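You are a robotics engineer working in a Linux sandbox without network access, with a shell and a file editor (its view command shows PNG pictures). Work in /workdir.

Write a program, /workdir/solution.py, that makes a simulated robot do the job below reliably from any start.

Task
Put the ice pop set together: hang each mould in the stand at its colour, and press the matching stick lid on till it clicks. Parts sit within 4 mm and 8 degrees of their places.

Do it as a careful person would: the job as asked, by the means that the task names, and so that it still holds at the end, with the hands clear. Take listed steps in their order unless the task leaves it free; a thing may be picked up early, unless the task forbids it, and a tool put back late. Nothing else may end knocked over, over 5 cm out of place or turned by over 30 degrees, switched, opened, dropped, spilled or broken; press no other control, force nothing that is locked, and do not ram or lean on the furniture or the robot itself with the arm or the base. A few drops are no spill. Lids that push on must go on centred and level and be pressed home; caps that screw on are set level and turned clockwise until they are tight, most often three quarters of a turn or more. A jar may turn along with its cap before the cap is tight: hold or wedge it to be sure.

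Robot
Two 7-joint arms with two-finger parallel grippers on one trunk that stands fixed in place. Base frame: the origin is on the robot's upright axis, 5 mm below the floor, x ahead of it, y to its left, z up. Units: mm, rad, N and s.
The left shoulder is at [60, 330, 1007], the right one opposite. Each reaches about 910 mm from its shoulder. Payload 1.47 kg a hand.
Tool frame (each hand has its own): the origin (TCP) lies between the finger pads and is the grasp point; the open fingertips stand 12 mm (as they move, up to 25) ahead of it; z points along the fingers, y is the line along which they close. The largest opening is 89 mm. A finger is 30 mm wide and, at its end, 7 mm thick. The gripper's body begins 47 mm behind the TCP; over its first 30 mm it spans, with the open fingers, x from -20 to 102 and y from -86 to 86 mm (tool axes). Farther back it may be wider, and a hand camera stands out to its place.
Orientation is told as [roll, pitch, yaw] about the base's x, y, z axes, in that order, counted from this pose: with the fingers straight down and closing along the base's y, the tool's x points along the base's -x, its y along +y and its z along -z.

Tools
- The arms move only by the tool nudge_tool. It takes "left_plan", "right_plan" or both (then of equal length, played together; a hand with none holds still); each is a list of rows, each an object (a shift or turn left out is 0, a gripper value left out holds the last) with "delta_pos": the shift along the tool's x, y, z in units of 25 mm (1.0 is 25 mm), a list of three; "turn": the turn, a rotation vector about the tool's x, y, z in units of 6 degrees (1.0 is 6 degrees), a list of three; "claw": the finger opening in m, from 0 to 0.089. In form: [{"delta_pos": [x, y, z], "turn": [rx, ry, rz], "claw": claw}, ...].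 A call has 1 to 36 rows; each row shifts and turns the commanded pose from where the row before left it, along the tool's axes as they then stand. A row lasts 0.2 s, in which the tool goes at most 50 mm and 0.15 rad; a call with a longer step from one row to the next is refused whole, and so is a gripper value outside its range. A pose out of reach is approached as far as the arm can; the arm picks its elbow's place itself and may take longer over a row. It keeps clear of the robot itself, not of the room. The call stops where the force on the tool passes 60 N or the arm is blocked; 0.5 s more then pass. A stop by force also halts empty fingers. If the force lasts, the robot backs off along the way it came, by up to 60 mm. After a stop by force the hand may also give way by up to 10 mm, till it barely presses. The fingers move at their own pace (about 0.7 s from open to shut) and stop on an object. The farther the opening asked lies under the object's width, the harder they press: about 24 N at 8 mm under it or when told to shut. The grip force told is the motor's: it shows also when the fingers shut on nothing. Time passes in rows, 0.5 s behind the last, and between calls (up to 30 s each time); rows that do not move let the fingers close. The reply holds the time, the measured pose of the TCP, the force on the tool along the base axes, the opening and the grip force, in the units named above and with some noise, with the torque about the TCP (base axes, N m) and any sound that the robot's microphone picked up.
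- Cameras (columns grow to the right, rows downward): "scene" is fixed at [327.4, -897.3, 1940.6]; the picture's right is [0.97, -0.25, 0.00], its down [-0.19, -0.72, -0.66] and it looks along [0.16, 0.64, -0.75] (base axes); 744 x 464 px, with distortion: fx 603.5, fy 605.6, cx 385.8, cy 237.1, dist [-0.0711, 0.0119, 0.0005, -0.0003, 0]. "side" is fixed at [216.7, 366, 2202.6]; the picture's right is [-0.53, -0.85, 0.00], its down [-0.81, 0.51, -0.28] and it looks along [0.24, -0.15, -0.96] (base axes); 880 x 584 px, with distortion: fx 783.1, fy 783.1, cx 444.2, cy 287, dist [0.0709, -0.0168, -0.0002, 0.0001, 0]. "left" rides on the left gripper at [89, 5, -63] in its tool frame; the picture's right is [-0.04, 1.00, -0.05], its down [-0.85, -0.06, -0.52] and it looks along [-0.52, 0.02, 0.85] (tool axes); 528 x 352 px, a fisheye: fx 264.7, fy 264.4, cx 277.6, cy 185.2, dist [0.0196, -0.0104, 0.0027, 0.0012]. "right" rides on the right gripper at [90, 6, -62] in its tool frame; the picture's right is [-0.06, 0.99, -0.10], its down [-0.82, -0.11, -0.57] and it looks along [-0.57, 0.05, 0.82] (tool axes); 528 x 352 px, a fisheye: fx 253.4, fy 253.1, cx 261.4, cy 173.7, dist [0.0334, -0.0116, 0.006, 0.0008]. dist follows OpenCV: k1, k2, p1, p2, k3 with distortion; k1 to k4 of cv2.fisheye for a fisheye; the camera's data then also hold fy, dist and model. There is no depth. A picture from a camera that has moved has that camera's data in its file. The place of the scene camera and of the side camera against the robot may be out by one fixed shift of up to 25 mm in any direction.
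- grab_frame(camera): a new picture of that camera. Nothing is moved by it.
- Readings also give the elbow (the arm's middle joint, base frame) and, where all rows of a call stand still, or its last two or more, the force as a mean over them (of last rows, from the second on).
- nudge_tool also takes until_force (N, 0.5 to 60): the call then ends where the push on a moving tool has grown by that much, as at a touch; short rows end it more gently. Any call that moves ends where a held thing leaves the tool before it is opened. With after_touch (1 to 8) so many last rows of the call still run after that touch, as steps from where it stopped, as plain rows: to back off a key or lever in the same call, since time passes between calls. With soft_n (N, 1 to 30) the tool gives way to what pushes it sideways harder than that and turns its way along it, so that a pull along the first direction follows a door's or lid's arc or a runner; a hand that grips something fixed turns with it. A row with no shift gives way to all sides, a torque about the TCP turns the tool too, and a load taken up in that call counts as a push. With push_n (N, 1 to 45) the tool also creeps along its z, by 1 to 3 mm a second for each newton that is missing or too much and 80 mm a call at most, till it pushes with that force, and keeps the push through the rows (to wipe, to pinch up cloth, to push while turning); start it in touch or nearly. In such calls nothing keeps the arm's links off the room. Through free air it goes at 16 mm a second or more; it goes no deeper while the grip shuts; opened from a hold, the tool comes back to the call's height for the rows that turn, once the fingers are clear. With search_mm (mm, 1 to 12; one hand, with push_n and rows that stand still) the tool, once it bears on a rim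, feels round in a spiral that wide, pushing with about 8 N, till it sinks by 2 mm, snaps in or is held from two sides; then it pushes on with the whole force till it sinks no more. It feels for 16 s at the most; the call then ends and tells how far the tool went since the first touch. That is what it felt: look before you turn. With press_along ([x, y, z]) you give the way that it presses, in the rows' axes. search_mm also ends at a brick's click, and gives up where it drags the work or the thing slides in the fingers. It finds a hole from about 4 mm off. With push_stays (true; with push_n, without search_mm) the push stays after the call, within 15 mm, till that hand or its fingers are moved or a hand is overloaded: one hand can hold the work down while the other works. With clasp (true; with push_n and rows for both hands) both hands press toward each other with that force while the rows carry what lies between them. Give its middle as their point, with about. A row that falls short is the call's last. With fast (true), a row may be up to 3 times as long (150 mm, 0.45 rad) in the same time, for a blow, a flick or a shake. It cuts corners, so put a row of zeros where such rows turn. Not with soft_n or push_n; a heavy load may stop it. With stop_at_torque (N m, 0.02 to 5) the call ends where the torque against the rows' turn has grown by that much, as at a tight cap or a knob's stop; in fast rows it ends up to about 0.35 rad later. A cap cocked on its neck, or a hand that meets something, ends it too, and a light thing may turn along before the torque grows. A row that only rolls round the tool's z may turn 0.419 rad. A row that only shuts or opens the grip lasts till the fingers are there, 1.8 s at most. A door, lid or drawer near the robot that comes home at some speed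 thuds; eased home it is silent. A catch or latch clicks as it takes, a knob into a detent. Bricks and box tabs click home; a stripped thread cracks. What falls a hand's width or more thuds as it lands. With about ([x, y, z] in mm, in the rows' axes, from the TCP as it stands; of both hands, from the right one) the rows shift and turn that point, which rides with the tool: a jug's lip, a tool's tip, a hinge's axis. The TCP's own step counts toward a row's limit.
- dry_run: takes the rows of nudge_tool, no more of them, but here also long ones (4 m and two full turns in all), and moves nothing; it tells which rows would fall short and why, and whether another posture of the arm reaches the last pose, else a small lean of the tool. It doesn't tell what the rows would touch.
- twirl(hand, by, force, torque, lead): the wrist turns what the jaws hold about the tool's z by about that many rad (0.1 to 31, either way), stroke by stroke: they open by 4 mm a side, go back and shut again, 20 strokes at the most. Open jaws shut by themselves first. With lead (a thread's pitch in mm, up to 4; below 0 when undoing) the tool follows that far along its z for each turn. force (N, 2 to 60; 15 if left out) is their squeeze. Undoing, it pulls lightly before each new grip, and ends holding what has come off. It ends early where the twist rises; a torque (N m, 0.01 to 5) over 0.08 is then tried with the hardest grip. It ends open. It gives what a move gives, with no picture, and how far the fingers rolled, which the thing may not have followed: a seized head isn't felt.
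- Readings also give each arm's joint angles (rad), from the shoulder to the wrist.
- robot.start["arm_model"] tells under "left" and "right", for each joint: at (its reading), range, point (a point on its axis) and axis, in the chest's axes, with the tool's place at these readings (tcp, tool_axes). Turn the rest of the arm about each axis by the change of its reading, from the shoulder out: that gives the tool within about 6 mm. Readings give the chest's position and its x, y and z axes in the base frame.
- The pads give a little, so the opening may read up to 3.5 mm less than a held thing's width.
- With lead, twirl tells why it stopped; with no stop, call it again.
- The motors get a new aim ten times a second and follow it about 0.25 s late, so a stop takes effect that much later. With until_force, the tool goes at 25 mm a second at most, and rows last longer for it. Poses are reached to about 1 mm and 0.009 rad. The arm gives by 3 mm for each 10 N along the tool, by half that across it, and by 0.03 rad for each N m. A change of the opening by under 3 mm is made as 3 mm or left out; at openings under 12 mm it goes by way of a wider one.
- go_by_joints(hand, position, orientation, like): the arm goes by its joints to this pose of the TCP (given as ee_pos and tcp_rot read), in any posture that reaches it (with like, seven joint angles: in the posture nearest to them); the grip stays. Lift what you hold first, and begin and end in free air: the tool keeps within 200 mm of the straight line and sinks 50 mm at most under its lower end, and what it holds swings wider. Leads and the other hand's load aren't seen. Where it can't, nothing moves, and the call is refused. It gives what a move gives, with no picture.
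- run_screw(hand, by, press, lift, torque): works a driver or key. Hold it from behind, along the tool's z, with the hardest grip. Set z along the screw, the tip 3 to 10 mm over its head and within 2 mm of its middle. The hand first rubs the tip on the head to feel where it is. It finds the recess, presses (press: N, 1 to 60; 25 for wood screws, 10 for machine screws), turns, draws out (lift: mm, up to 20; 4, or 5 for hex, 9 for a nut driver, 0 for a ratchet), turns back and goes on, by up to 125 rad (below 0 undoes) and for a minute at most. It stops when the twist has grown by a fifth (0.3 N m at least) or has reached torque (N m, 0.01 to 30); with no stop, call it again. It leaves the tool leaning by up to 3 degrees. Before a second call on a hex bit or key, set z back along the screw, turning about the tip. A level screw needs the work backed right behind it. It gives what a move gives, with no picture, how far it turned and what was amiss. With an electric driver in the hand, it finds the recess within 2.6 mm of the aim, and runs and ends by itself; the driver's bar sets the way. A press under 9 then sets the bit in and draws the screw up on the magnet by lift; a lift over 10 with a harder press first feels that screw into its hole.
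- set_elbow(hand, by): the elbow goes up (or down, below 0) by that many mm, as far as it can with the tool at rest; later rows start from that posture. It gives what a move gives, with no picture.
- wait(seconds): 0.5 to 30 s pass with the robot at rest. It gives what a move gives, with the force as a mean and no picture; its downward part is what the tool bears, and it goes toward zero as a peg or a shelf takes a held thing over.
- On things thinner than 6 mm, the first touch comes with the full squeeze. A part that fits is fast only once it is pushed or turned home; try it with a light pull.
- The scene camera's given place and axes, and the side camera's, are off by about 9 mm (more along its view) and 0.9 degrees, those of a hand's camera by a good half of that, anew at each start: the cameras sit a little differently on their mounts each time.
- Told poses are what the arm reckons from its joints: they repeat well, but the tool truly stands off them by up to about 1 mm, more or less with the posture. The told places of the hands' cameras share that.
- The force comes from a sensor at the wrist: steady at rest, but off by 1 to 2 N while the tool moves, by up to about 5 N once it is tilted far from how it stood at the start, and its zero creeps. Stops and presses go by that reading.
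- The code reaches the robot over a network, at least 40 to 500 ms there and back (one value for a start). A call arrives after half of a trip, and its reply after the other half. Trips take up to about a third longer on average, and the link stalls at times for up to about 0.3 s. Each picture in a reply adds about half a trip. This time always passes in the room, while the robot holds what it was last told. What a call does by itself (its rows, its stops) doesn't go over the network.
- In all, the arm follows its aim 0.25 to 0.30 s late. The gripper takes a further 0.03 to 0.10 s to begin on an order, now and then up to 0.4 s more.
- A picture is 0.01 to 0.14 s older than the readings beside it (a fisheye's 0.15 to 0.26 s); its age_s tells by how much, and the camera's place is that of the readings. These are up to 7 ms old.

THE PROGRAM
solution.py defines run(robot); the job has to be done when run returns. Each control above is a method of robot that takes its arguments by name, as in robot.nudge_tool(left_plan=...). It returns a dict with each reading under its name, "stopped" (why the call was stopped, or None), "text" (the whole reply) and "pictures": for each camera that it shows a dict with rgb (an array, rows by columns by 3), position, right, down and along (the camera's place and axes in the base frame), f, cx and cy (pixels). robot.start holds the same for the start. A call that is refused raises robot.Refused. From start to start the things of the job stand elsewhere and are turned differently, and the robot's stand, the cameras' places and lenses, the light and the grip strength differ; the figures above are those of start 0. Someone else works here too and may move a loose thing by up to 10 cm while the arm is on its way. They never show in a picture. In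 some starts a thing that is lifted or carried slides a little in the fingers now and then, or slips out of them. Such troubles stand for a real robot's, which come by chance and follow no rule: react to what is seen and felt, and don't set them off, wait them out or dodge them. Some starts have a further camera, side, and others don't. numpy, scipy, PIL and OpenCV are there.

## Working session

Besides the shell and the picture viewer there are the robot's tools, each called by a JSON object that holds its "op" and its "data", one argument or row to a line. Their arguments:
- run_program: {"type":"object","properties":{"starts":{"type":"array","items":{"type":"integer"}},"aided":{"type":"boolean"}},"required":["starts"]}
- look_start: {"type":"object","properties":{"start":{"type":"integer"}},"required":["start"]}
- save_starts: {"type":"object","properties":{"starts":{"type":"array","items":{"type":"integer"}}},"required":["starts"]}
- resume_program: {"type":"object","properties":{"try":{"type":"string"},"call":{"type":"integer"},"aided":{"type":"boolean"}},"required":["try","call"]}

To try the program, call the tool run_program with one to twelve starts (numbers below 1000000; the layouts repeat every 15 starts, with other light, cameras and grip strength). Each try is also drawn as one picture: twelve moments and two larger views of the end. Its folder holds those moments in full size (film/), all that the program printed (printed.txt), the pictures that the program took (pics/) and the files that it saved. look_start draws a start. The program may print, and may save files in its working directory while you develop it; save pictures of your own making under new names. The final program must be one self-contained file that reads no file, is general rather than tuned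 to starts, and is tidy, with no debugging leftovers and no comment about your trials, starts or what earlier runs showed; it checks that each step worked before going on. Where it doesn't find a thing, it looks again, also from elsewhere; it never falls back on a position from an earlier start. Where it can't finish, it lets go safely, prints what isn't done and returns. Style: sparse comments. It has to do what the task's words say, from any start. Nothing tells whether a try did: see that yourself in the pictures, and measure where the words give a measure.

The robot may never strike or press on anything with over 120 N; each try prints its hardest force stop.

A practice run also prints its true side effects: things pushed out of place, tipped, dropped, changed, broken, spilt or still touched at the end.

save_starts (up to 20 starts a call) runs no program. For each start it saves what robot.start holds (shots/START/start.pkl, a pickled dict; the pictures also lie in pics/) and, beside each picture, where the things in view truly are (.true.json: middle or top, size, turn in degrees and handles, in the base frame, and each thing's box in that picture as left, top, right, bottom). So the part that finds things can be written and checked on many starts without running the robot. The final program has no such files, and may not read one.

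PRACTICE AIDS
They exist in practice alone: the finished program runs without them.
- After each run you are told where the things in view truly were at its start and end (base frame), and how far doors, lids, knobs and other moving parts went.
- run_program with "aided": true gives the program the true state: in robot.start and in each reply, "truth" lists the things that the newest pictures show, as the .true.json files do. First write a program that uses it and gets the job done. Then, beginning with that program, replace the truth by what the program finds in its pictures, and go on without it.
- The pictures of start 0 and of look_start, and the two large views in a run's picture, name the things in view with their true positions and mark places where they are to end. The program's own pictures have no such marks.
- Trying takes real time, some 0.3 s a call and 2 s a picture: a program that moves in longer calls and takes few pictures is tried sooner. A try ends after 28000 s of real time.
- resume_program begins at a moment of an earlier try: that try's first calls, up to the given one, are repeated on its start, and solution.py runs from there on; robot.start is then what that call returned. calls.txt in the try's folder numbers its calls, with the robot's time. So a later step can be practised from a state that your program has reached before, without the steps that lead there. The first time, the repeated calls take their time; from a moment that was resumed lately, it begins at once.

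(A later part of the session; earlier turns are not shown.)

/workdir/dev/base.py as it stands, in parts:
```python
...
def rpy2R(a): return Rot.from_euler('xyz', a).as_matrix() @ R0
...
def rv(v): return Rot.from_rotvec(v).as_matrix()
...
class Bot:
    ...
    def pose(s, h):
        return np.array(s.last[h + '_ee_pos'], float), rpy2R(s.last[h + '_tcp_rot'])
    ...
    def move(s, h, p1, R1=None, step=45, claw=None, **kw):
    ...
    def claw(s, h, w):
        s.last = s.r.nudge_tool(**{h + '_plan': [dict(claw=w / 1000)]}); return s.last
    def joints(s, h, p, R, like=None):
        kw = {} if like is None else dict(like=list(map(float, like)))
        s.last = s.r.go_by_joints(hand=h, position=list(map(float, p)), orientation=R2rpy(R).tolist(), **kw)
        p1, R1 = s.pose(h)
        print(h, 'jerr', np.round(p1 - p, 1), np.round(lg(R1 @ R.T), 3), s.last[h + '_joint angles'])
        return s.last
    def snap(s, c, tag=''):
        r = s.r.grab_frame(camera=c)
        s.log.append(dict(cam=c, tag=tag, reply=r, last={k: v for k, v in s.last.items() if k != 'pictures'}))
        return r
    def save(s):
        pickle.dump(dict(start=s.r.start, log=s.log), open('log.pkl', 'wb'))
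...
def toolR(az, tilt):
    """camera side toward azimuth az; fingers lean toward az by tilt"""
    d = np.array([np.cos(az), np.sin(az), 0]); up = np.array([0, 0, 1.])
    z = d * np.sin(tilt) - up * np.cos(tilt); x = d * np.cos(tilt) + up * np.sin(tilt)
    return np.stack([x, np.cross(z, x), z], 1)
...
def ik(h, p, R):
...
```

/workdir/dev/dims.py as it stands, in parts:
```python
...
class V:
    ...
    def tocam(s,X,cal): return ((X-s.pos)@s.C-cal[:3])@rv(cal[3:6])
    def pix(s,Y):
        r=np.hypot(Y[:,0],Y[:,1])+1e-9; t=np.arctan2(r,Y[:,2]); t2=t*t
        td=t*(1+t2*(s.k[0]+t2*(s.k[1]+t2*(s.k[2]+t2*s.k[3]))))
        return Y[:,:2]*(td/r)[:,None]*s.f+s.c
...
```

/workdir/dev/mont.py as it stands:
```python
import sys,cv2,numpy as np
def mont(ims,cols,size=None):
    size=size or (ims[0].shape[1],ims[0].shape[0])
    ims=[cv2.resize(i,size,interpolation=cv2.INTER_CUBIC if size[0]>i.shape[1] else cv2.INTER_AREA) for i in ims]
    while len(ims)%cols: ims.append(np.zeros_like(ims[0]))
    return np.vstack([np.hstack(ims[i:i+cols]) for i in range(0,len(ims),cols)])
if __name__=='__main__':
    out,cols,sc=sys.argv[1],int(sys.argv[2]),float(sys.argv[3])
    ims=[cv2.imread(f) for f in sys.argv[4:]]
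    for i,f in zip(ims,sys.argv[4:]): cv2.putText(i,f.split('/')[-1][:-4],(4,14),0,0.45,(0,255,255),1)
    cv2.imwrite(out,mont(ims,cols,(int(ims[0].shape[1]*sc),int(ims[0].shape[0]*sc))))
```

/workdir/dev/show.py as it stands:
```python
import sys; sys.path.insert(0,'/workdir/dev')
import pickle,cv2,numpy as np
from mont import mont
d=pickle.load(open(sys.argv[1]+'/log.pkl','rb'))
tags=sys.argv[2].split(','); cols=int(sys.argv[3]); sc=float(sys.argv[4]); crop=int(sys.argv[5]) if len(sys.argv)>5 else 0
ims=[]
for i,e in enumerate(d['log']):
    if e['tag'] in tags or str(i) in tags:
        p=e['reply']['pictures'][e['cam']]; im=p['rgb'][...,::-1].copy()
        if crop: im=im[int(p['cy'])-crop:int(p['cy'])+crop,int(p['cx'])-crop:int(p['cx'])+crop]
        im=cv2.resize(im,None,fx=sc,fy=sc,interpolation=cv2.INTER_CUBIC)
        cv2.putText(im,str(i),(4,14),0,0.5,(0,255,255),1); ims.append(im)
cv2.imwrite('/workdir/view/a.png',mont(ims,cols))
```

```bash
cd /workdir && cat > dev/t.py <<'EOF'
import sys; sys.path.insert(0,'/workdir/dev')
from dims import *
D=pickle.load(open('runs/003_start0/log.pkl','rb')); VS=[V(e) for e in D['log']]
calL=np.r_[-2.92,-0.33,-2.27,np.radians([0.86,-0.14,0.51])]; calR=np.r_[-3.22,1.39,0.12,np.radians([0.28,0.18,-0.11])]
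def rect(v,cal,o,ex,ey,W,H,k,step=10):
    xs=(np.arange(-W*k,W*k)+.5)/k; ys=(np.arange(-H*k,H*k)+.5)/k; X,Y=np.meshgrid(xs,ys)
    P=o+X.reshape(-1,1)*ex+Y.reshape(-1,1)*ey; q=v.pix(v.tocam(P,cal)).astype(np.float32).reshape(*X.shape,2)
    im=cv2.remap(v.rgb[...,::-1].copy(),q[...,0],q[...,1],cv2.INTER_CUBIC); raw=im.copy()
    for a in range(-W//step*step,W,step):
        for b in range(-H//step*step,H,step):
            cv2.circle(im,(int((a+W)*k),int((b+H)*k)),2 if a%50==0 and b%50==0 else 0,(0,0,255) if (a or b) else (0,255,0),-1)
    return im,raw
if __name__=='__main__':
    R=rv([0,0,np.radians(-169)]); o=np.array([734,114,821.4])
    out=[rect(VS[i],calL,o,R[:,0],-R[:,1],130,55,3) for i in (14,15,16,17)]
    ims=[a for a,b in out]
    ims.append(rect(VS[17],calL,o-46*R[:,1],R[:,0],np.array([0,0,-1]),130,55,3)[0])
    R=rv([0,0,np.radians(-90)]); ims.append(rect(VS[33],calR,np.array([616,-175,811.]),R[:,0],-R[:,1],130,55,3)[0])
    cv2.imwrite('view/a.png',mont(ims,2))
    for _,raw in out[:3]:
        f=raw.astype(float); ch=f.max(2)-f.min(2)
        n,lab,st,ce=cv2.connectedComponentsWithStats((ch>45).astype(np.uint8))
        for j in range(1,n):
            if st[j,4]>2000:
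                r=cv2.minAreaRect(np.argwhere(lab==j)[:,::-1].astype(np.float32)); print('label',(ce[j]+.5)/3-[130,55],np.array(r[1])/3,r[2])
        g=cv2.GaussianBlur(f.mean(2),(0,0),1)
        from scipy.signal import find_peaks
        d=abs(np.diff(g[160:170].mean(0))); print('x',(find_peaks(d,2.5)[0]+1)/3-130)
        for x in (-85,-28,0,28,85):
            d=abs(np.diff(g[:,(x+130)*3-3:(x+130)*3+3].mean(1))); print('y',x,(find_peaks(d,2.5)[0]+1)/3-55)
    ims=[]
    for i in (48,46,54,52):
        v=VS[i]; Rt=rpy2R(v.last['right_tcp_rot']); p=np.array(v.last['right_ee_pos'])
        im=rect(v,calL,p-100*Rt[:,2],Rt[:,0] if i==48 else Rt[:,1],Rt[:,2],110,170,2)[0]; ims.append(np.clip(im*1.6,0,255).astype(np.uint8))
    cv2.imwrite('view/b.png',mont(ims,4))
EOF
python3 dev/t.py; cp dev/t.py dev/rect.py
```

```text
label [-86.27  37.31] [41.72 11.43] 0.5405101776123047
label [-29.03  37.66] [40.    9.67] -0.0
label [28.07 38.01] [10.33 40.67] 90.0
label [84.19 38.42] [41.   10.67] 0.0
x [-128.67 -125.   -100.    -71.67  -43.    -14.67   14.     41.67   71.     83.67   98.67  123.33]
y -85 [-49.   -28.67  16.67  18.67  24.    31.67  42.    44.67  51.33]
y -28 [-48.67 -28.33 -24.33  18.33  24.    32.33  42.67  45.  ]
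y 0 [-48.67  44.67]
y 28 [-48.33 -27.67  18.67  24.33  32.67  43.    45.33]
y 85 [-47.67 -27.    25.    33.33  43.33  45.67]
label [-85.33  36.51] [42.03 11.75] 0.5672664046287537
label [-28.38  36.96] [40.42 10.25] 0.8550974130630493
label [28.26 37.46] [10.   40.33] 90.0
label [84.8  38.01] [40.74 10.71] 0.6030911803245544
x [-124.    -98.67  -96.67  -71.    -42.    -14.     14.67   42.33   71.33   90.     99.    124.  ]
y -85 [-49.67 -28.33  23.    31.    41.33  43.67]
y -28 [-49.   -28.    23.67  31.67  42.    44.33]
y 0 [-48.67  44.33]
y 28 [-48.67 -28.    23.67  32.33  42.67  44.67]
y 85 [-48.   -26.67  24.67  32.67  43.    45.33]
label [-85.22  36.89] [41.72 11.58] 0.6902772188186646
label [-28.5   37.39] [40.08 10.27] 0.6365935802459717
label [27.85 37.91] [40.1  10.26] 0.7345210313796997
label [84.31 38.48] [10.67 40.33] 90.0
x [-123.67  -98.33  -71.    -41.67  -14.67   14.     40.33   42.     71.     79.     98.    123.33]
y -85 [-49.   -28.33 -26.    23.67  31.67  42.    44.  ]
y -28 [-48.33 -27.33 -25.33  24.33  32.    42.67  44.67]
y 0 [-48.    44.67]
y 28 [-48.   -26.67 -24.67  12.67  32.67  43.    45.33]
y 85 [-47.33 -25.33  25.    33.    43.67  45.67]
```

View /workdir/view/a.png

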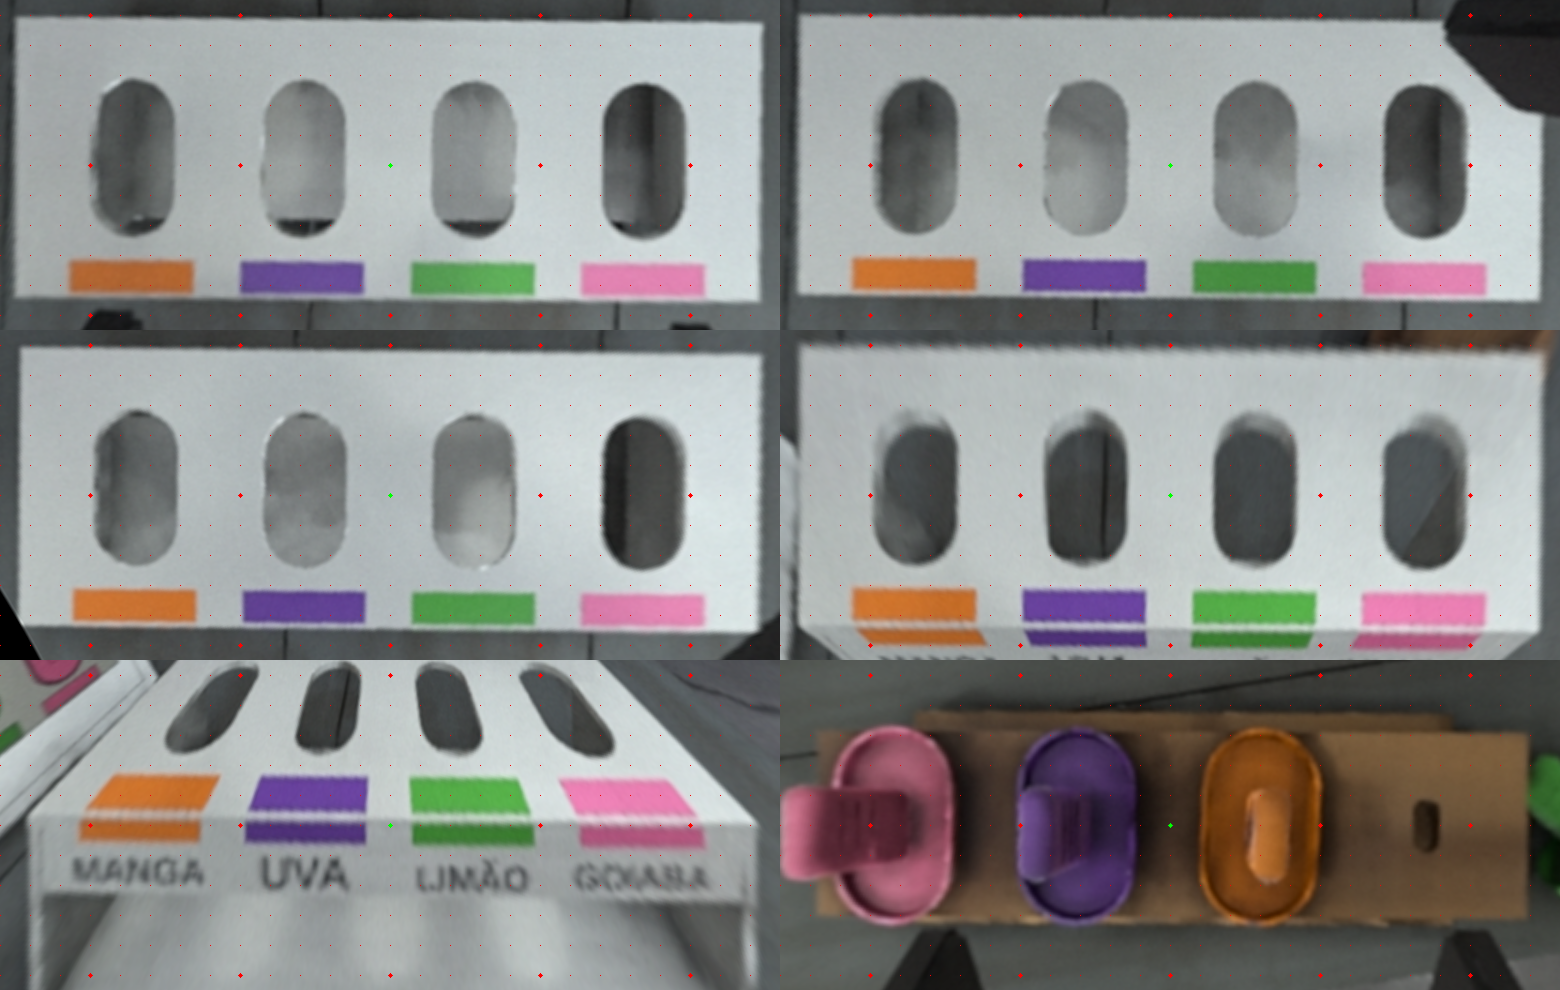

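View /workdir/view/b.png

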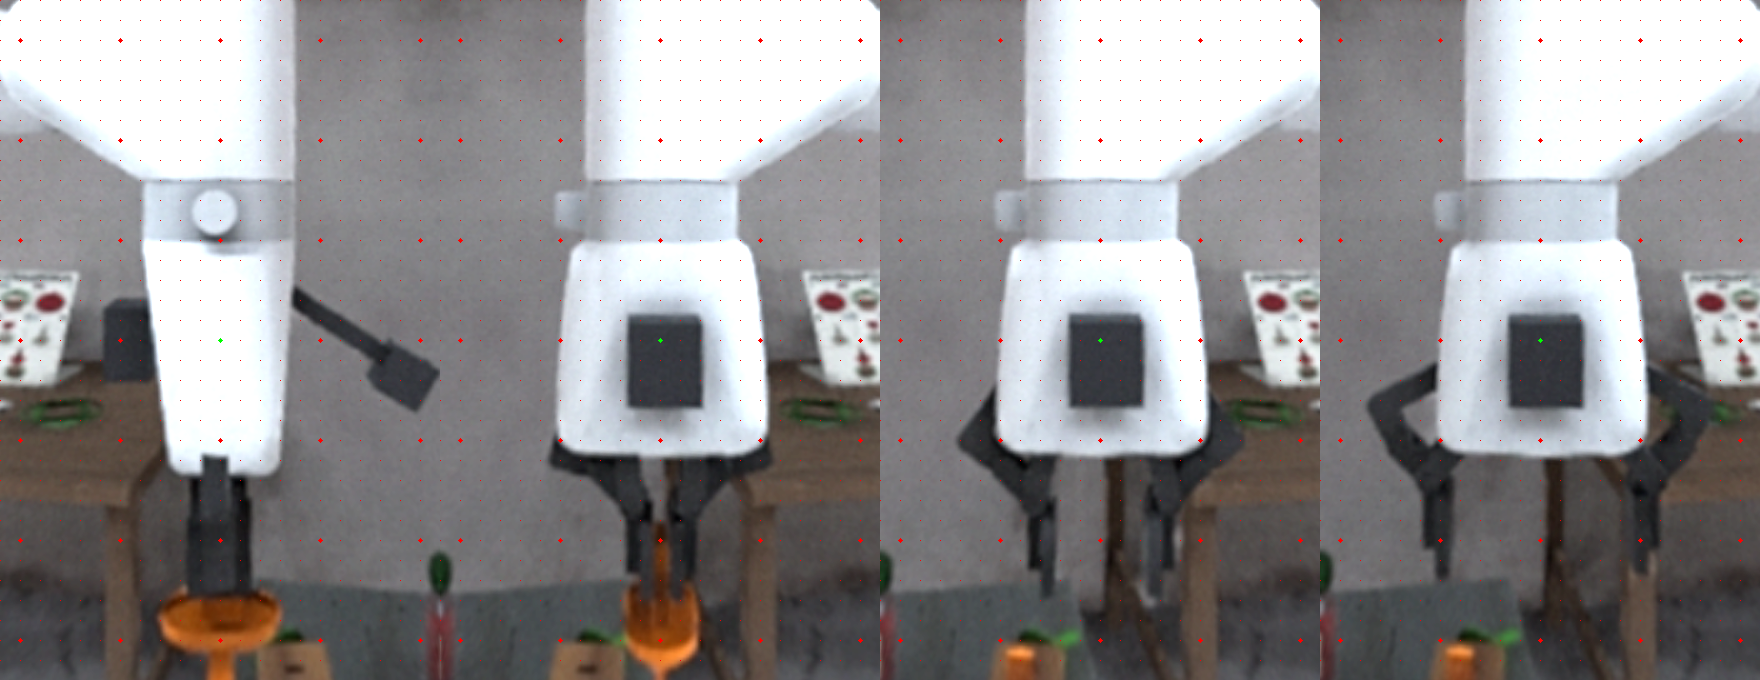

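```bash
cd /workdir && cat >> dev/base.py <<'EOF'
def Rz(d): return rv([0,0,np.radians(d)])
def grasp(c, az, tilt, tip, depth=0):
    """lowest finger corner (or tip middle) near c"""
    R = toolR(np.radians(az), np.radians(tilt))
    s = np.clip(tilt / 45, -1, 1) * 9
    p = np.asarray(c, float) - R[:, 2] * (tip - depth) + R[:, 0] * s
    low = (p + R[:, 2] * tip)[2] - 15 * abs(R[2, 0])
    if depth == 0: p[2] += c[2] - low
    return p, R
def rep(b, h, tag):
    r = b.last
    print(tag, r[h + '_ee_pos'], r[h + '_tcp_rot'], 'F', r[h + '_wrist_force'], 'T', r[h + '_wrist_torque'], 'w', r[h + '_gripper_width'], r[h + '_grip_force'], {k: v for k, v in r.items() if k not in b.r.start and 'allow' not in k})
def shift(b, h, d, n=1, still=0, **kw):
    p, R = b.pose(h)
    b.last = b.r.nudge_tool(**{h + '_plan': [dict(delta_pos=(R.T @ np.asarray(d, float) / 25 / n).tolist())] * n + [{}] * still}, **kw)
UP = np.array([0, 0, 1.])
EOF
cat dev/base.py > solution.py; cat >> solution.py <<'EOF'
def run(robot):
    b = Bot(robot)
    for h, y in (('left', 300), ('right', -330)):
        p = np.array([520, y, 1050.]); b.joints(h, p, toolR(0, 0), ik(h, p, toolR(0, 0))[1])
    S = np.array([734.4, 112.3, 821.4]); ex = Rz(-169.6)[:, 0]
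    def mould(m, az, tilt, w, k, az2):
        h = 'left'
        p, R = grasp([m[0], m[1], 745.2 + 72.5], az, tilt, 23)
        b.move(h, p + 110 * UP, R, claw=w + 16); b.move(h, p + 25 * UP, R); b.snap(h, 'm'); b.move(h, p, R, step=10, until_force=6)
        b.claw(h, 0); rep(b, h, 'gripped'); b.snap(h, 'm')
        b.move(h, p + 120 * UP, R)
        p, R = grasp(S + ex * 56.55 * k + UP * (72.5 - 68.3), az2, tilt, 23)
        b.move(h, p + 110 * UP, R); b.move(h, p + 78 * UP, R); b.snap(h, 'm')
        b.move(h, p - 4 * UP, R, step=6, until_force=5); rep(b, h, 'seated'); b.snap(h, 'm')
        b.claw(h, w + 10); b.move(h, p + 60 * UP, R); b.snap(h, 'm'); b.move(h, p + 130 * UP, R)
    mould([556.6, 459], -166 + 90, 0, 28, 1.5, -169.6 + 90)
    mould([686.9, 296.2], -38, 45, 52, 0.5, -169.6 + 180)
    mould([569.6, 276], -87 + 90, 50, 28, -0.5, -169.6 + 90)
    b.move('left', [500, 350, 1050], toolR(0, 0))
    h = 'right'; S = np.array([734, 114, 821.4])
    def press(k, az, tilt, z, depth):
        p, R = grasp(S + ex * 56.55 * k + UP * (86.25 - 68.3 + z), az, tilt, 24.5, depth)
        print(ik(h,p,R))
        b.move(h, p + 110 * UP, R); b.move(h, p + 70 * UP, R); b.snap(h, 'l')
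        b.move(h, p + 12 * UP, R, step=10); b.snap(h, 'l')
        z = R[:, 2]; d = -(UP + z * z[2]); d /= -d[2]
        for i in range(20):
            F = b.last[h + '_wrist_force']
            shift(b, h, 1.5 * (d if F[2] > 2 else -UP), still=2); rep(b, h, 'press %.1f' % (b.pose(h)[0][2] - p[2]))
            if b.last[h + '_wrist_force'][2] > 45: break
        b.snap(h, 'l')
        b.move(h, p, R); rep(b, h, 'eased')
        b.claw(h, 35); b.move(h, p + 60 * UP, R); b.snap(h, 'l'); b.move(h, p + 130 * UP, R)
    p, R = grasp([616.4, -90.3, 818 + 11], 0, 30, 24.5)
    b.move(h, p + 60 * UP, R, claw=26); b.move(h, p, R, step=10); b.claw(h, 0); rep(b, h, 'gripped'); b.snap(h, 'l'); b.move(h, p + 130 * UP, R, step=20)
    press(1.5, -169.6 + 270, 30, 11, 0)
    p, R = grasp([616.3, -147.2, 818 + 11], 90, 45, 24.5)
    b.move(h, p + 130 * UP, R, claw=40); b.move(h, p + 40 * UP, R); b.move(h, p, R, step=10); b.claw(h, 0); rep(b, h, 'gripped'); b.snap(h, 'l'); b.move(h, p + 130 * UP, R, step=20)
    press(0.5, -169.6 + 180, 45, 11, 0)
    b.move(h, [500, -300, 1050], toolR(0, 0))
    b.save()
EOF
```

```text
(no output)
```

{"op": "run_program", "data": {
  "starts": [0],
  "aided": true
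}}

```text
start 0: the program ran to its end; ended at 184 s after 125 calls; force stops 0; side effects: none; picture: runs/004_start0/film.png
truly, at the start (base frame, mm): mould stand middle [734.0, 114.0, 783.0], turned -169.0 degrees; orange ice pop mould middle [569.0, 277.0, 788.0], turned -87.0 degrees; purple ice pop mould middle [686.0, 297.0, 788.0], turned -38.0 degrees; green ice pop mould middle [768.0, 397.0, 788.0], turned -97.0 degrees; pink ice pop mould middle [556.0, 460.0, 788.0], turned -166.0 degrees; orange stick lid middle [616.0, -204.0, 812.0], turned 88.0 degrees; purple stick lid middle [616.0, -147.0, 812.0], turned 90.0 degrees; green stick lid middle [603.0, -359.0, 760.0], turned -126.0 degrees; pink stick lid middle [616.0, -91.0, 812.0], turned 90.0 degrees
truly, at the end (base frame, mm): mould stand middle [738.0, 117.0, 783.0], turned -170.0 degrees; orange ice pop mould middle [766.0, 121.0, 797.0], turned -170.0 degrees; purple ice pop mould middle [709.0, 112.0, 797.0], turned 10.0 degrees; green ice pop mould middle [768.0, 397.0, 788.0], turned -97.0 degrees; pink ice pop mould middle [654.0, 103.0, 797.0], turned -170.0 degrees; orange stick lid middle [616.0, -204.0, 812.0], turned 88.0 degrees; purple stick lid middle [709.0, 112.0, 834.0], turned 11.0 degrees; green stick lid middle [603.0, -359.0, 760.0], turned -126.0 degrees; pink stick lid middle [654.0, 103.0, 834.0], turned -170.0 degrees; wooden lid rest middle [616.0, -175.0, 778.0], turned -90.0 degrees; mate tea box middle [484.0, 621.0, 810.0], turned 84.0 degrees; pickled chilli jar middle [785.0, -324.0, 805.0], turned 171.0 degrees
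4.71, 17.8]}
press 13.7 [699.4, 109.4, 892.0] [-0.007, 0.801, -2.963] F [-7.8, -4.9, 18.5] T [-0.11, -0.01, 0.04] w 22.4 24.0 {'left_mean force': [0.28, 0.09, -0.44], 'right_mean force': [-8.06, -4.84, 18.73]}
press 13.5 [699.8, 109.5, 891.8] [-0.01, 0.805, -2.965] F [-8.1, -4.2, 20.3] T [-0.1, -0.03, 0.01] w 22.4 24.4 {'left_mean force': [0.27, 0.09, -0.44], 'right_mean force': [-8.21, -4.51, 20.3]}
press 13.3 [700.3, 109.8, 891.6] [-0.01, 0.807, -2.965] F [-7.9, -4.5, 21.0] T [-0.07, -0.01, 0.03] w 22.7 23.5 {'left_mean force': [0.28, 0.15, -0.43], 'right_mean force': [-8.16, -4.55, 21.05]}
press 12.8 [701.2, 110.3, 891.1] [-0.01, 0.807, -2.965] F [-8.9, -5.3, 22.0] T [-0.11, 0.0, 0.04] w 22.4 23.9 {'left_mean force': [0.26, 0.12, -0.42], 'right_mean force': [-8.75, -5.15, 21.98]}
press 12.7 [701.7, 110.7, 891.0] [-0.01, 0.808, -2.963] F [-9.0, -5.3, 22.9] T [-0.14, 0.0, 0.03] w 22.4 23.9 {'left_mean force': [0.29, 0.12, -0.41], 'right_mean force': [-9.22, -5.36, 22.87]}
press 12.8 [702.9, 110.9, 891.1] [-0.009, 0.812, -2.963] F [-9.1, -5.4, 24.3] T [-0.19, -0.1, 0.01] w 22.7 24.2 {'left_mean force': [0.25, 0.11, -0.41], 'right_mean force': [-9.28, -5.7, 24.29], 'heard': 'snap'}
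press 12.7 [702.9, 111.0, 891.0] [-0.01, 0.815, -2.964] F [-9.1, -5.0, 25.1] T [-0.18, -0.15, 0.03] w 22.7 24.5 {'left_mean force': [0.26, 0.15, -0.4], 'right_mean force': [-9.07, -5.21, 25.13]}
press 12.7 [703.8, 111.0, 891.0] [-0.012, 0.817, -2.964] F [-9.7, -5.8, 27.1] T [-0.18, -0.12, 0.04] w 22.7 24.3 {'left_mean force': [0.22, 0.17, -0.4], 'right_mean force': [-9.79, -5.74, 27.03]}
press 12.6 [704.2, 111.1, 890.9] [-0.012, 0.819, -2.964] F [-9.4, -5.9, 28.0] T [-0.18, -0.12, 0.05] w 22.7 23.7 {'left_mean force': [0.26, 0.13, -0.38], 'right_mean force': [-9.7, -5.95, 27.97]}
press 11.8 [706.1, 111.7, 890.1] [-0.011, 0.822, -2.967] F [-7.7, -5.2, 28.6] T [-0.11, -0.25, 0.07] w 22.7 24.0 {'left_mean force': [0.28, 0.18, -0.39], 'right_mean force': [-8.97, -5.87, 29.65]}
right err [4.2 3.4 2.9] [ 0.009 -0.016  0.002] [1.018, 0.871, -0.524, 1.463, -0.195, 0.188, 0.803]
eased [699.6, 110.3, 881.2] [-0.009, 0.803, -2.964] F [5.0, 2.7, 27.3] T [0.07, -0.61, 0.13] w 22.4 24.1 {}
right err [ -3.   -3.5 -26.9] [-0.029  0.037 -0.002] [0.998, 0.782, -0.478, 1.461, -0.197, 0.321, 0.735]
right err [-0.6 -0.   0.2] [ 0.005 -0.001  0.   ] [0.997, 0.661, -0.473, 1.393, -0.197, 0.447, 0.686]
right err [-1.5  0.8  0.9] [-0.002 -0.004 -0.006] [0.756, -0.175, -0.628, 1.951, -0.106, 1.33, 0.166]
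```

```bash
cd /workdir && sed -e "s/{'left_mean force': \[[^]]*\], 'right_mean force': \[[^]]*\]//" runs/004_start0/printed.txt | grep -v "^left err" | cut -c1-170 | head -62; python3 dev/show.py runs/004_start0 1,2,7,12,16,17,18,19,21,22,23,24 4 0.75
```

```text
left jerr [ 0.4 -0.5  0.1] [-0.002  0.002 -0.004] [-0.119, -0.061, 0.178, 1.871, 0.012, 1.333, 0.052]
right jerr [ 0.5  0.3 -0.4] [0.001 0.003 0.002] [-0.131, -0.063, 0.126, 1.873, 0.01, 1.335, -0.01]
gripped [557.0, 459.0, 842.1] [-0.004, 0.002, 1.81] F [-0.3, -0.1, 2.1] T [-0.02, -0.02, 0.01] w 26.9 23.8 }
stopped stopped in row 14 (left hand): the force on the tool changed by as much as was asked; the commanded pose now lies on the row's line, as far along as the tool got
seated [650.6, 97.0, 850.7] [0.0, -0.002, 1.747] F [-0.2, -0.1, 0.5] T [0.0, 0.0, 0.0] w 26.9 23.8 {'stopped in row 14 (left hand)': "the force on the tool changed by as 
gripped [679.3, 302.4, 844.3] [0.003, 0.785, 2.482] F [-0.1, -0.4, 0.0] T [0.06, -0.01, 0.04] w 51.2 23.8 }
seated [697.7, 105.4, 850.7] [0.004, 0.789, -2.953] F [-0.4, 0.2, 3.5] T [-0.07, -0.01, -0.04] w 51.2 23.6 {}
gripped [556.8, 275.6, 844.9] [0.0, 0.866, -3.095] F [0.1, 0.1, -0.2] T [0.0, -0.02, -0.01] w 26.9 24.5 }
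stopped stopped in row 14 (left hand): the force on the tool changed by as much as was asked; the commanded pose now lies on the row's line, as far along as the tool got
seated [760.8, 129.5, 855.8] [-0.01, 0.871, 1.744] F [0.1, -0.1, 0.6] T [0.01, -0.05, 0.04] w 26.9 24.3 {'stopped in row 14 (left hand)': "the force on the tool changed b
right err [-0.1 -0.3  1.3] [-0.003  0.004  0.002] [0.187, 0.243, 0.262, 2.058, -0.66, 0.452, 0.967]
right err [ 0.2  0.5 -1.1] [0.002 0.002 0.003] [0.255, 0.361, 0.164, 2.068, -0.852, 0.333, 1.155]
gripped [608.8, -89.6, 856.7] [-0.002, 0.525, 3.142] F [0.2, -0.3, -0.5] T [0.03, -0.03, 0.03] w 8.4 24.1 }
right err [-0.  -0.4  0.5] [ 0.002 -0.     0.002] [0.169, 0.138, 0.302, 1.995, -0.485, 0.588, 0.806]
(np.float64(0.015253257640907195), array([ 0.46158254,  0.90627807,  0.03836691,  1.0484266 ,  0.53524292,
        1.0837682 , -1.5       ]))
right err [ 0.9 -0.8 -0.8] [ 0.003  0.002 -0.001] [0.164, 0.981, 0.754, 0.799, -0.124, 1.29, -1.155]
right err [-0.5  0.8 -1.3] [-0.006 -0.001 -0.002] [0.127, 0.974, 0.747, 0.942, -0.126, 1.171, -1.169]
right err [1.2 0.2 2.1] [ 0.004 -0.004 -0.001] [0.082, 1.023, 0.77, 1.054, -0.161, 1.038, -1.196]
press 12.0 [653.0, 91.8, 891.1] [0.005, 0.527, -1.388] F [0.1, -0.7, -0.4] T [0.1, 0.03, -0.02] w 8.4 24.0 }
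press 11.0 [653.2, 91.7, 890.1] [0.005, 0.527, -1.388] F [0.0, -0.6, -0.3] T [0.09, 0.01, -0.03] w 8.4 24.0 }
press 8.9 [653.3, 91.7, 888.0] [0.005, 0.527, -1.388] F [-0.1, -0.7, -0.2] T [0.11, 0.0, -0.03] w 8.4 24.3 }
press 8.0 [653.1, 92.0, 887.1] [0.005, 0.527, -1.388] F [0.0, -0.5, -0.5] T [0.1, 0.02, -0.01] w 8.4 23.1 }
press 6.1 [652.8, 91.4, 885.2] [0.005, 0.527, -1.388] F [0.0, -0.8, -0.5] T [0.13, 0.01, -0.02] w 8.4 24.1 }
press 5.2 [652.6, 91.5, 884.3] [0.005, 0.527, -1.388] F [0.1, -0.7, 0.0] T [0.12, 0.02, -0.02] w 8.4 24.4 }
press 5.1 [652.8, 91.6, 884.2] [0.007, 0.529, -1.387] F [-0.1, -0.9, 2.6] T [0.13, 0.05, -0.02] w 8.4 23.8 }
press 5.1 [653.0, 91.6, 884.2] [0.007, 0.529, -1.387] F [-0.8, -1.5, 4.1] T [0.12, 0.07, -0.01] w 8.4 23.8 }
press 5.1 [652.9, 91.6, 884.2] [0.009, 0.529, -1.386] F [-0.5, -1.8, 5.9] T [0.09, 0.08, -0.01] w 8.4 24.2 }
press 5.0 [653.1, 91.9, 884.1] [0.007, 0.529, -1.387] F [-1.7, -3.5, 7.7] T [0.06, 0.11, -0.01] w 8.4 23.9 }
press 5.1 [653.6, 92.2, 884.2] [0.009, 0.529, -1.387] F [-2.8, -4.6, 10.2] T [0.05, 0.16, 0.0] w 8.1 24.1 }
press 5.1 [653.8, 92.3, 884.2] [0.009, 0.529, -1.387] F [-3.3, -5.0, 11.4] T [0.04, 0.17, 0.01] w 8.1 23.9 }
press 5.1 [653.7, 92.5, 884.2] [0.01, 0.529, -1.387] F [-2.4, -5.1, 12.1] T [0.04, 0.2, 0.02] w 8.1 24.1 }
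press 5.0 [653.8, 92.7, 884.1] [0.012, 0.531, -1.386] F [-3.2, -5.6, 14.3] T [0.01, 0.22, 0.03] w 8.1 23.4 }
press 4.8 [653.9, 92.8, 883.9] [0.012, 0.531, -1.386] F [-3.6, -5.8, 15.7] T [-0.02, 0.22, 0.03] w 8.1 23.8 }
press 4.6 [654.3, 93.4, 883.7] [0.012, 0.531, -1.386] F [-4.8, -7.4, 18.3] T [-0.02, 0.26, 0.03] w 8.4 23.7 }
press 4.6 [654.3, 93.6, 883.7] [0.016, 0.532, -1.386] F [-4.2, -6.9, 19.2] T [-0.04, 0.21, 0.01] w 8.4 23.9 }
press 4.5 [654.4, 93.8, 883.6] [0.017, 0.532, -1.384] F [-5.0, -7.7, 21.3] T [-0.01, 0.23, 0.02] w 8.4 23.7 }
press 4.6 [654.8, 94.1, 883.7] [0.018, 0.534, -1.384] F [-5.5, -8.0, 22.6] T [-0.02, 0.24, 0.02] w 8.4 23.5 }
press 3.5 [655.0, 94.3, 882.6] [0.014, 0.532, -1.386] F [-6.4, -9.5, 24.1] T [-0.1, 0.31, 0.02] w 8.4 24.1 , 'heard': 'snap'}
right err [3.  2.6 3.5] [ 0.012 -0.01  -0.006] [0.087, 1.04, 0.764, 1.058, -0.161, 1.011, -1.201]
eased [654.8, 94.3, 882.6] [0.014, 0.534, -1.388] F [1.5, -2.3, 24.4] T [0.16, 0.13, 0.0] w 8.4 23.8 {}
right err [ -4.8   1.3 -22.2] [-0.021  0.018  0.006] [0.115, 1.005, 0.757, 0.984, -0.152, 1.136, -1.168]
right err [-0.4 -0.1 -1.5] [0.    0.    0.003] [0.195, 0.99, 0.756, 0.712, -0.138, 1.356, -1.143]
right err [ 0.6 -0.7  1.1] [-0.005 -0.003 -0.001] [-0.848, 0.571, 1.1, 1.761, 0.321, 0.99, -1.592]
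right err [-0.8  1.2 -1.2] [0.004 0.002 0.002] [-0.785, 0.705, 1.014, 1.855, 0.283, 0.813, -1.682]
right err [-0.2  0.4  0.6] [0.004 0.002 0.002] [-0.752, 0.771, 0.97, 1.869, 0.258, 0.75, -1.716]
gripped [616.1, -158.1, 857.6] [-0.003, 0.789, -1.571] F [-0.1, -1.2, -0.5] T [0.19, 0.01, -0.01] w 22.1 24.0 }
right err [-0.1 -0.1  0.1] [-0.    -0.001 -0.002] [-0.848, 0.569, 1.098, 1.766, 0.332, 0.986, -1.597]
(np.float64(0.04493326251681364), array([ 0.6672052 ,  0.79081942, -0.06439704,  1.41395394, -0.92556253,
        0.34307347,  1.25      ]))
right err [ 1.3 -0.7  0.1] [-0.003 -0.004 -0.   ] [1.007, 0.689, -0.49, 1.414, -0.194, 0.405, 0.696]
right err [0.2 1.3 1.1] [0.004 0.004 0.001] [1.005, 0.738, -0.489, 1.449, -0.194, 0.332, 0.728]
right err [-0.2  0.2  2.3] [ 0.001 -0.005  0.   ] [1.025, 0.831, -0.52, 1.485, -0.201, 0.215, 0.792]
press 14.2 [695.3, 107.2, 892.5] [-0.001, 0.792, -2.96] F [0.2, -0.7, 3.9] T [0.01, -0.1, 0.04] w 22.4 24.1 }
press 14.2 [695.9, 107.6, 892.5] [-0.001, 0.792, -2.96] F [-0.5, -0.8, 4.4] T [0.02, -0.12, 0.04] w 22.4 23.9 }
press 14.1 [696.2, 107.5, 892.4] [-0.003, 0.794, -2.962] F [-1.4, -1.1, 6.7] T [0.01, -0.07, 0.05] w 22.4 24.2 }
press 14.0 [696.6, 108.0, 892.3] [-0.003, 0.794, -2.962] F [-1.9, -1.9, 7.9] T [-0.01, -0.06, 0.05] w 22.4 23.2 }
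press 14.0 [696.8, 108.1, 892.3] [-0.005, 0.796, -2.962] F [-2.8, -2.1, 9.6] T [-0.01, -0.07, 0.05] w 22.4 23.7 }
press 13.9 [697.1, 108.2, 892.2] [-0.005, 0.796, -2.962] F [-2.9, -1.9, 11.1] T [-0.06, -0.01, 0.02] w 22.4 23.5 }
press 14.0 [697.6, 108.4, 892.3] [-0.005, 0.798, -2.962] F [-4.0, -2.6, 13.2] T [-0.09, 0.01, 0.02] w 22.4 24.0 }
press 13.9 [698.1, 108.6, 892.2] [-0.005, 0.798, -2.962] F [-5.9, -3.3, 14.6] T [-0.1, 0.03, 0.02] w 22.4 24.1 }
press 13.8 [698.6, 108.9, 892.1] [-0.005, 0.799, -2.962] F [-7.0, -4.3, 16.7] T [-0.1, 0.03, 0.04] w 22.4 23.7 }
```

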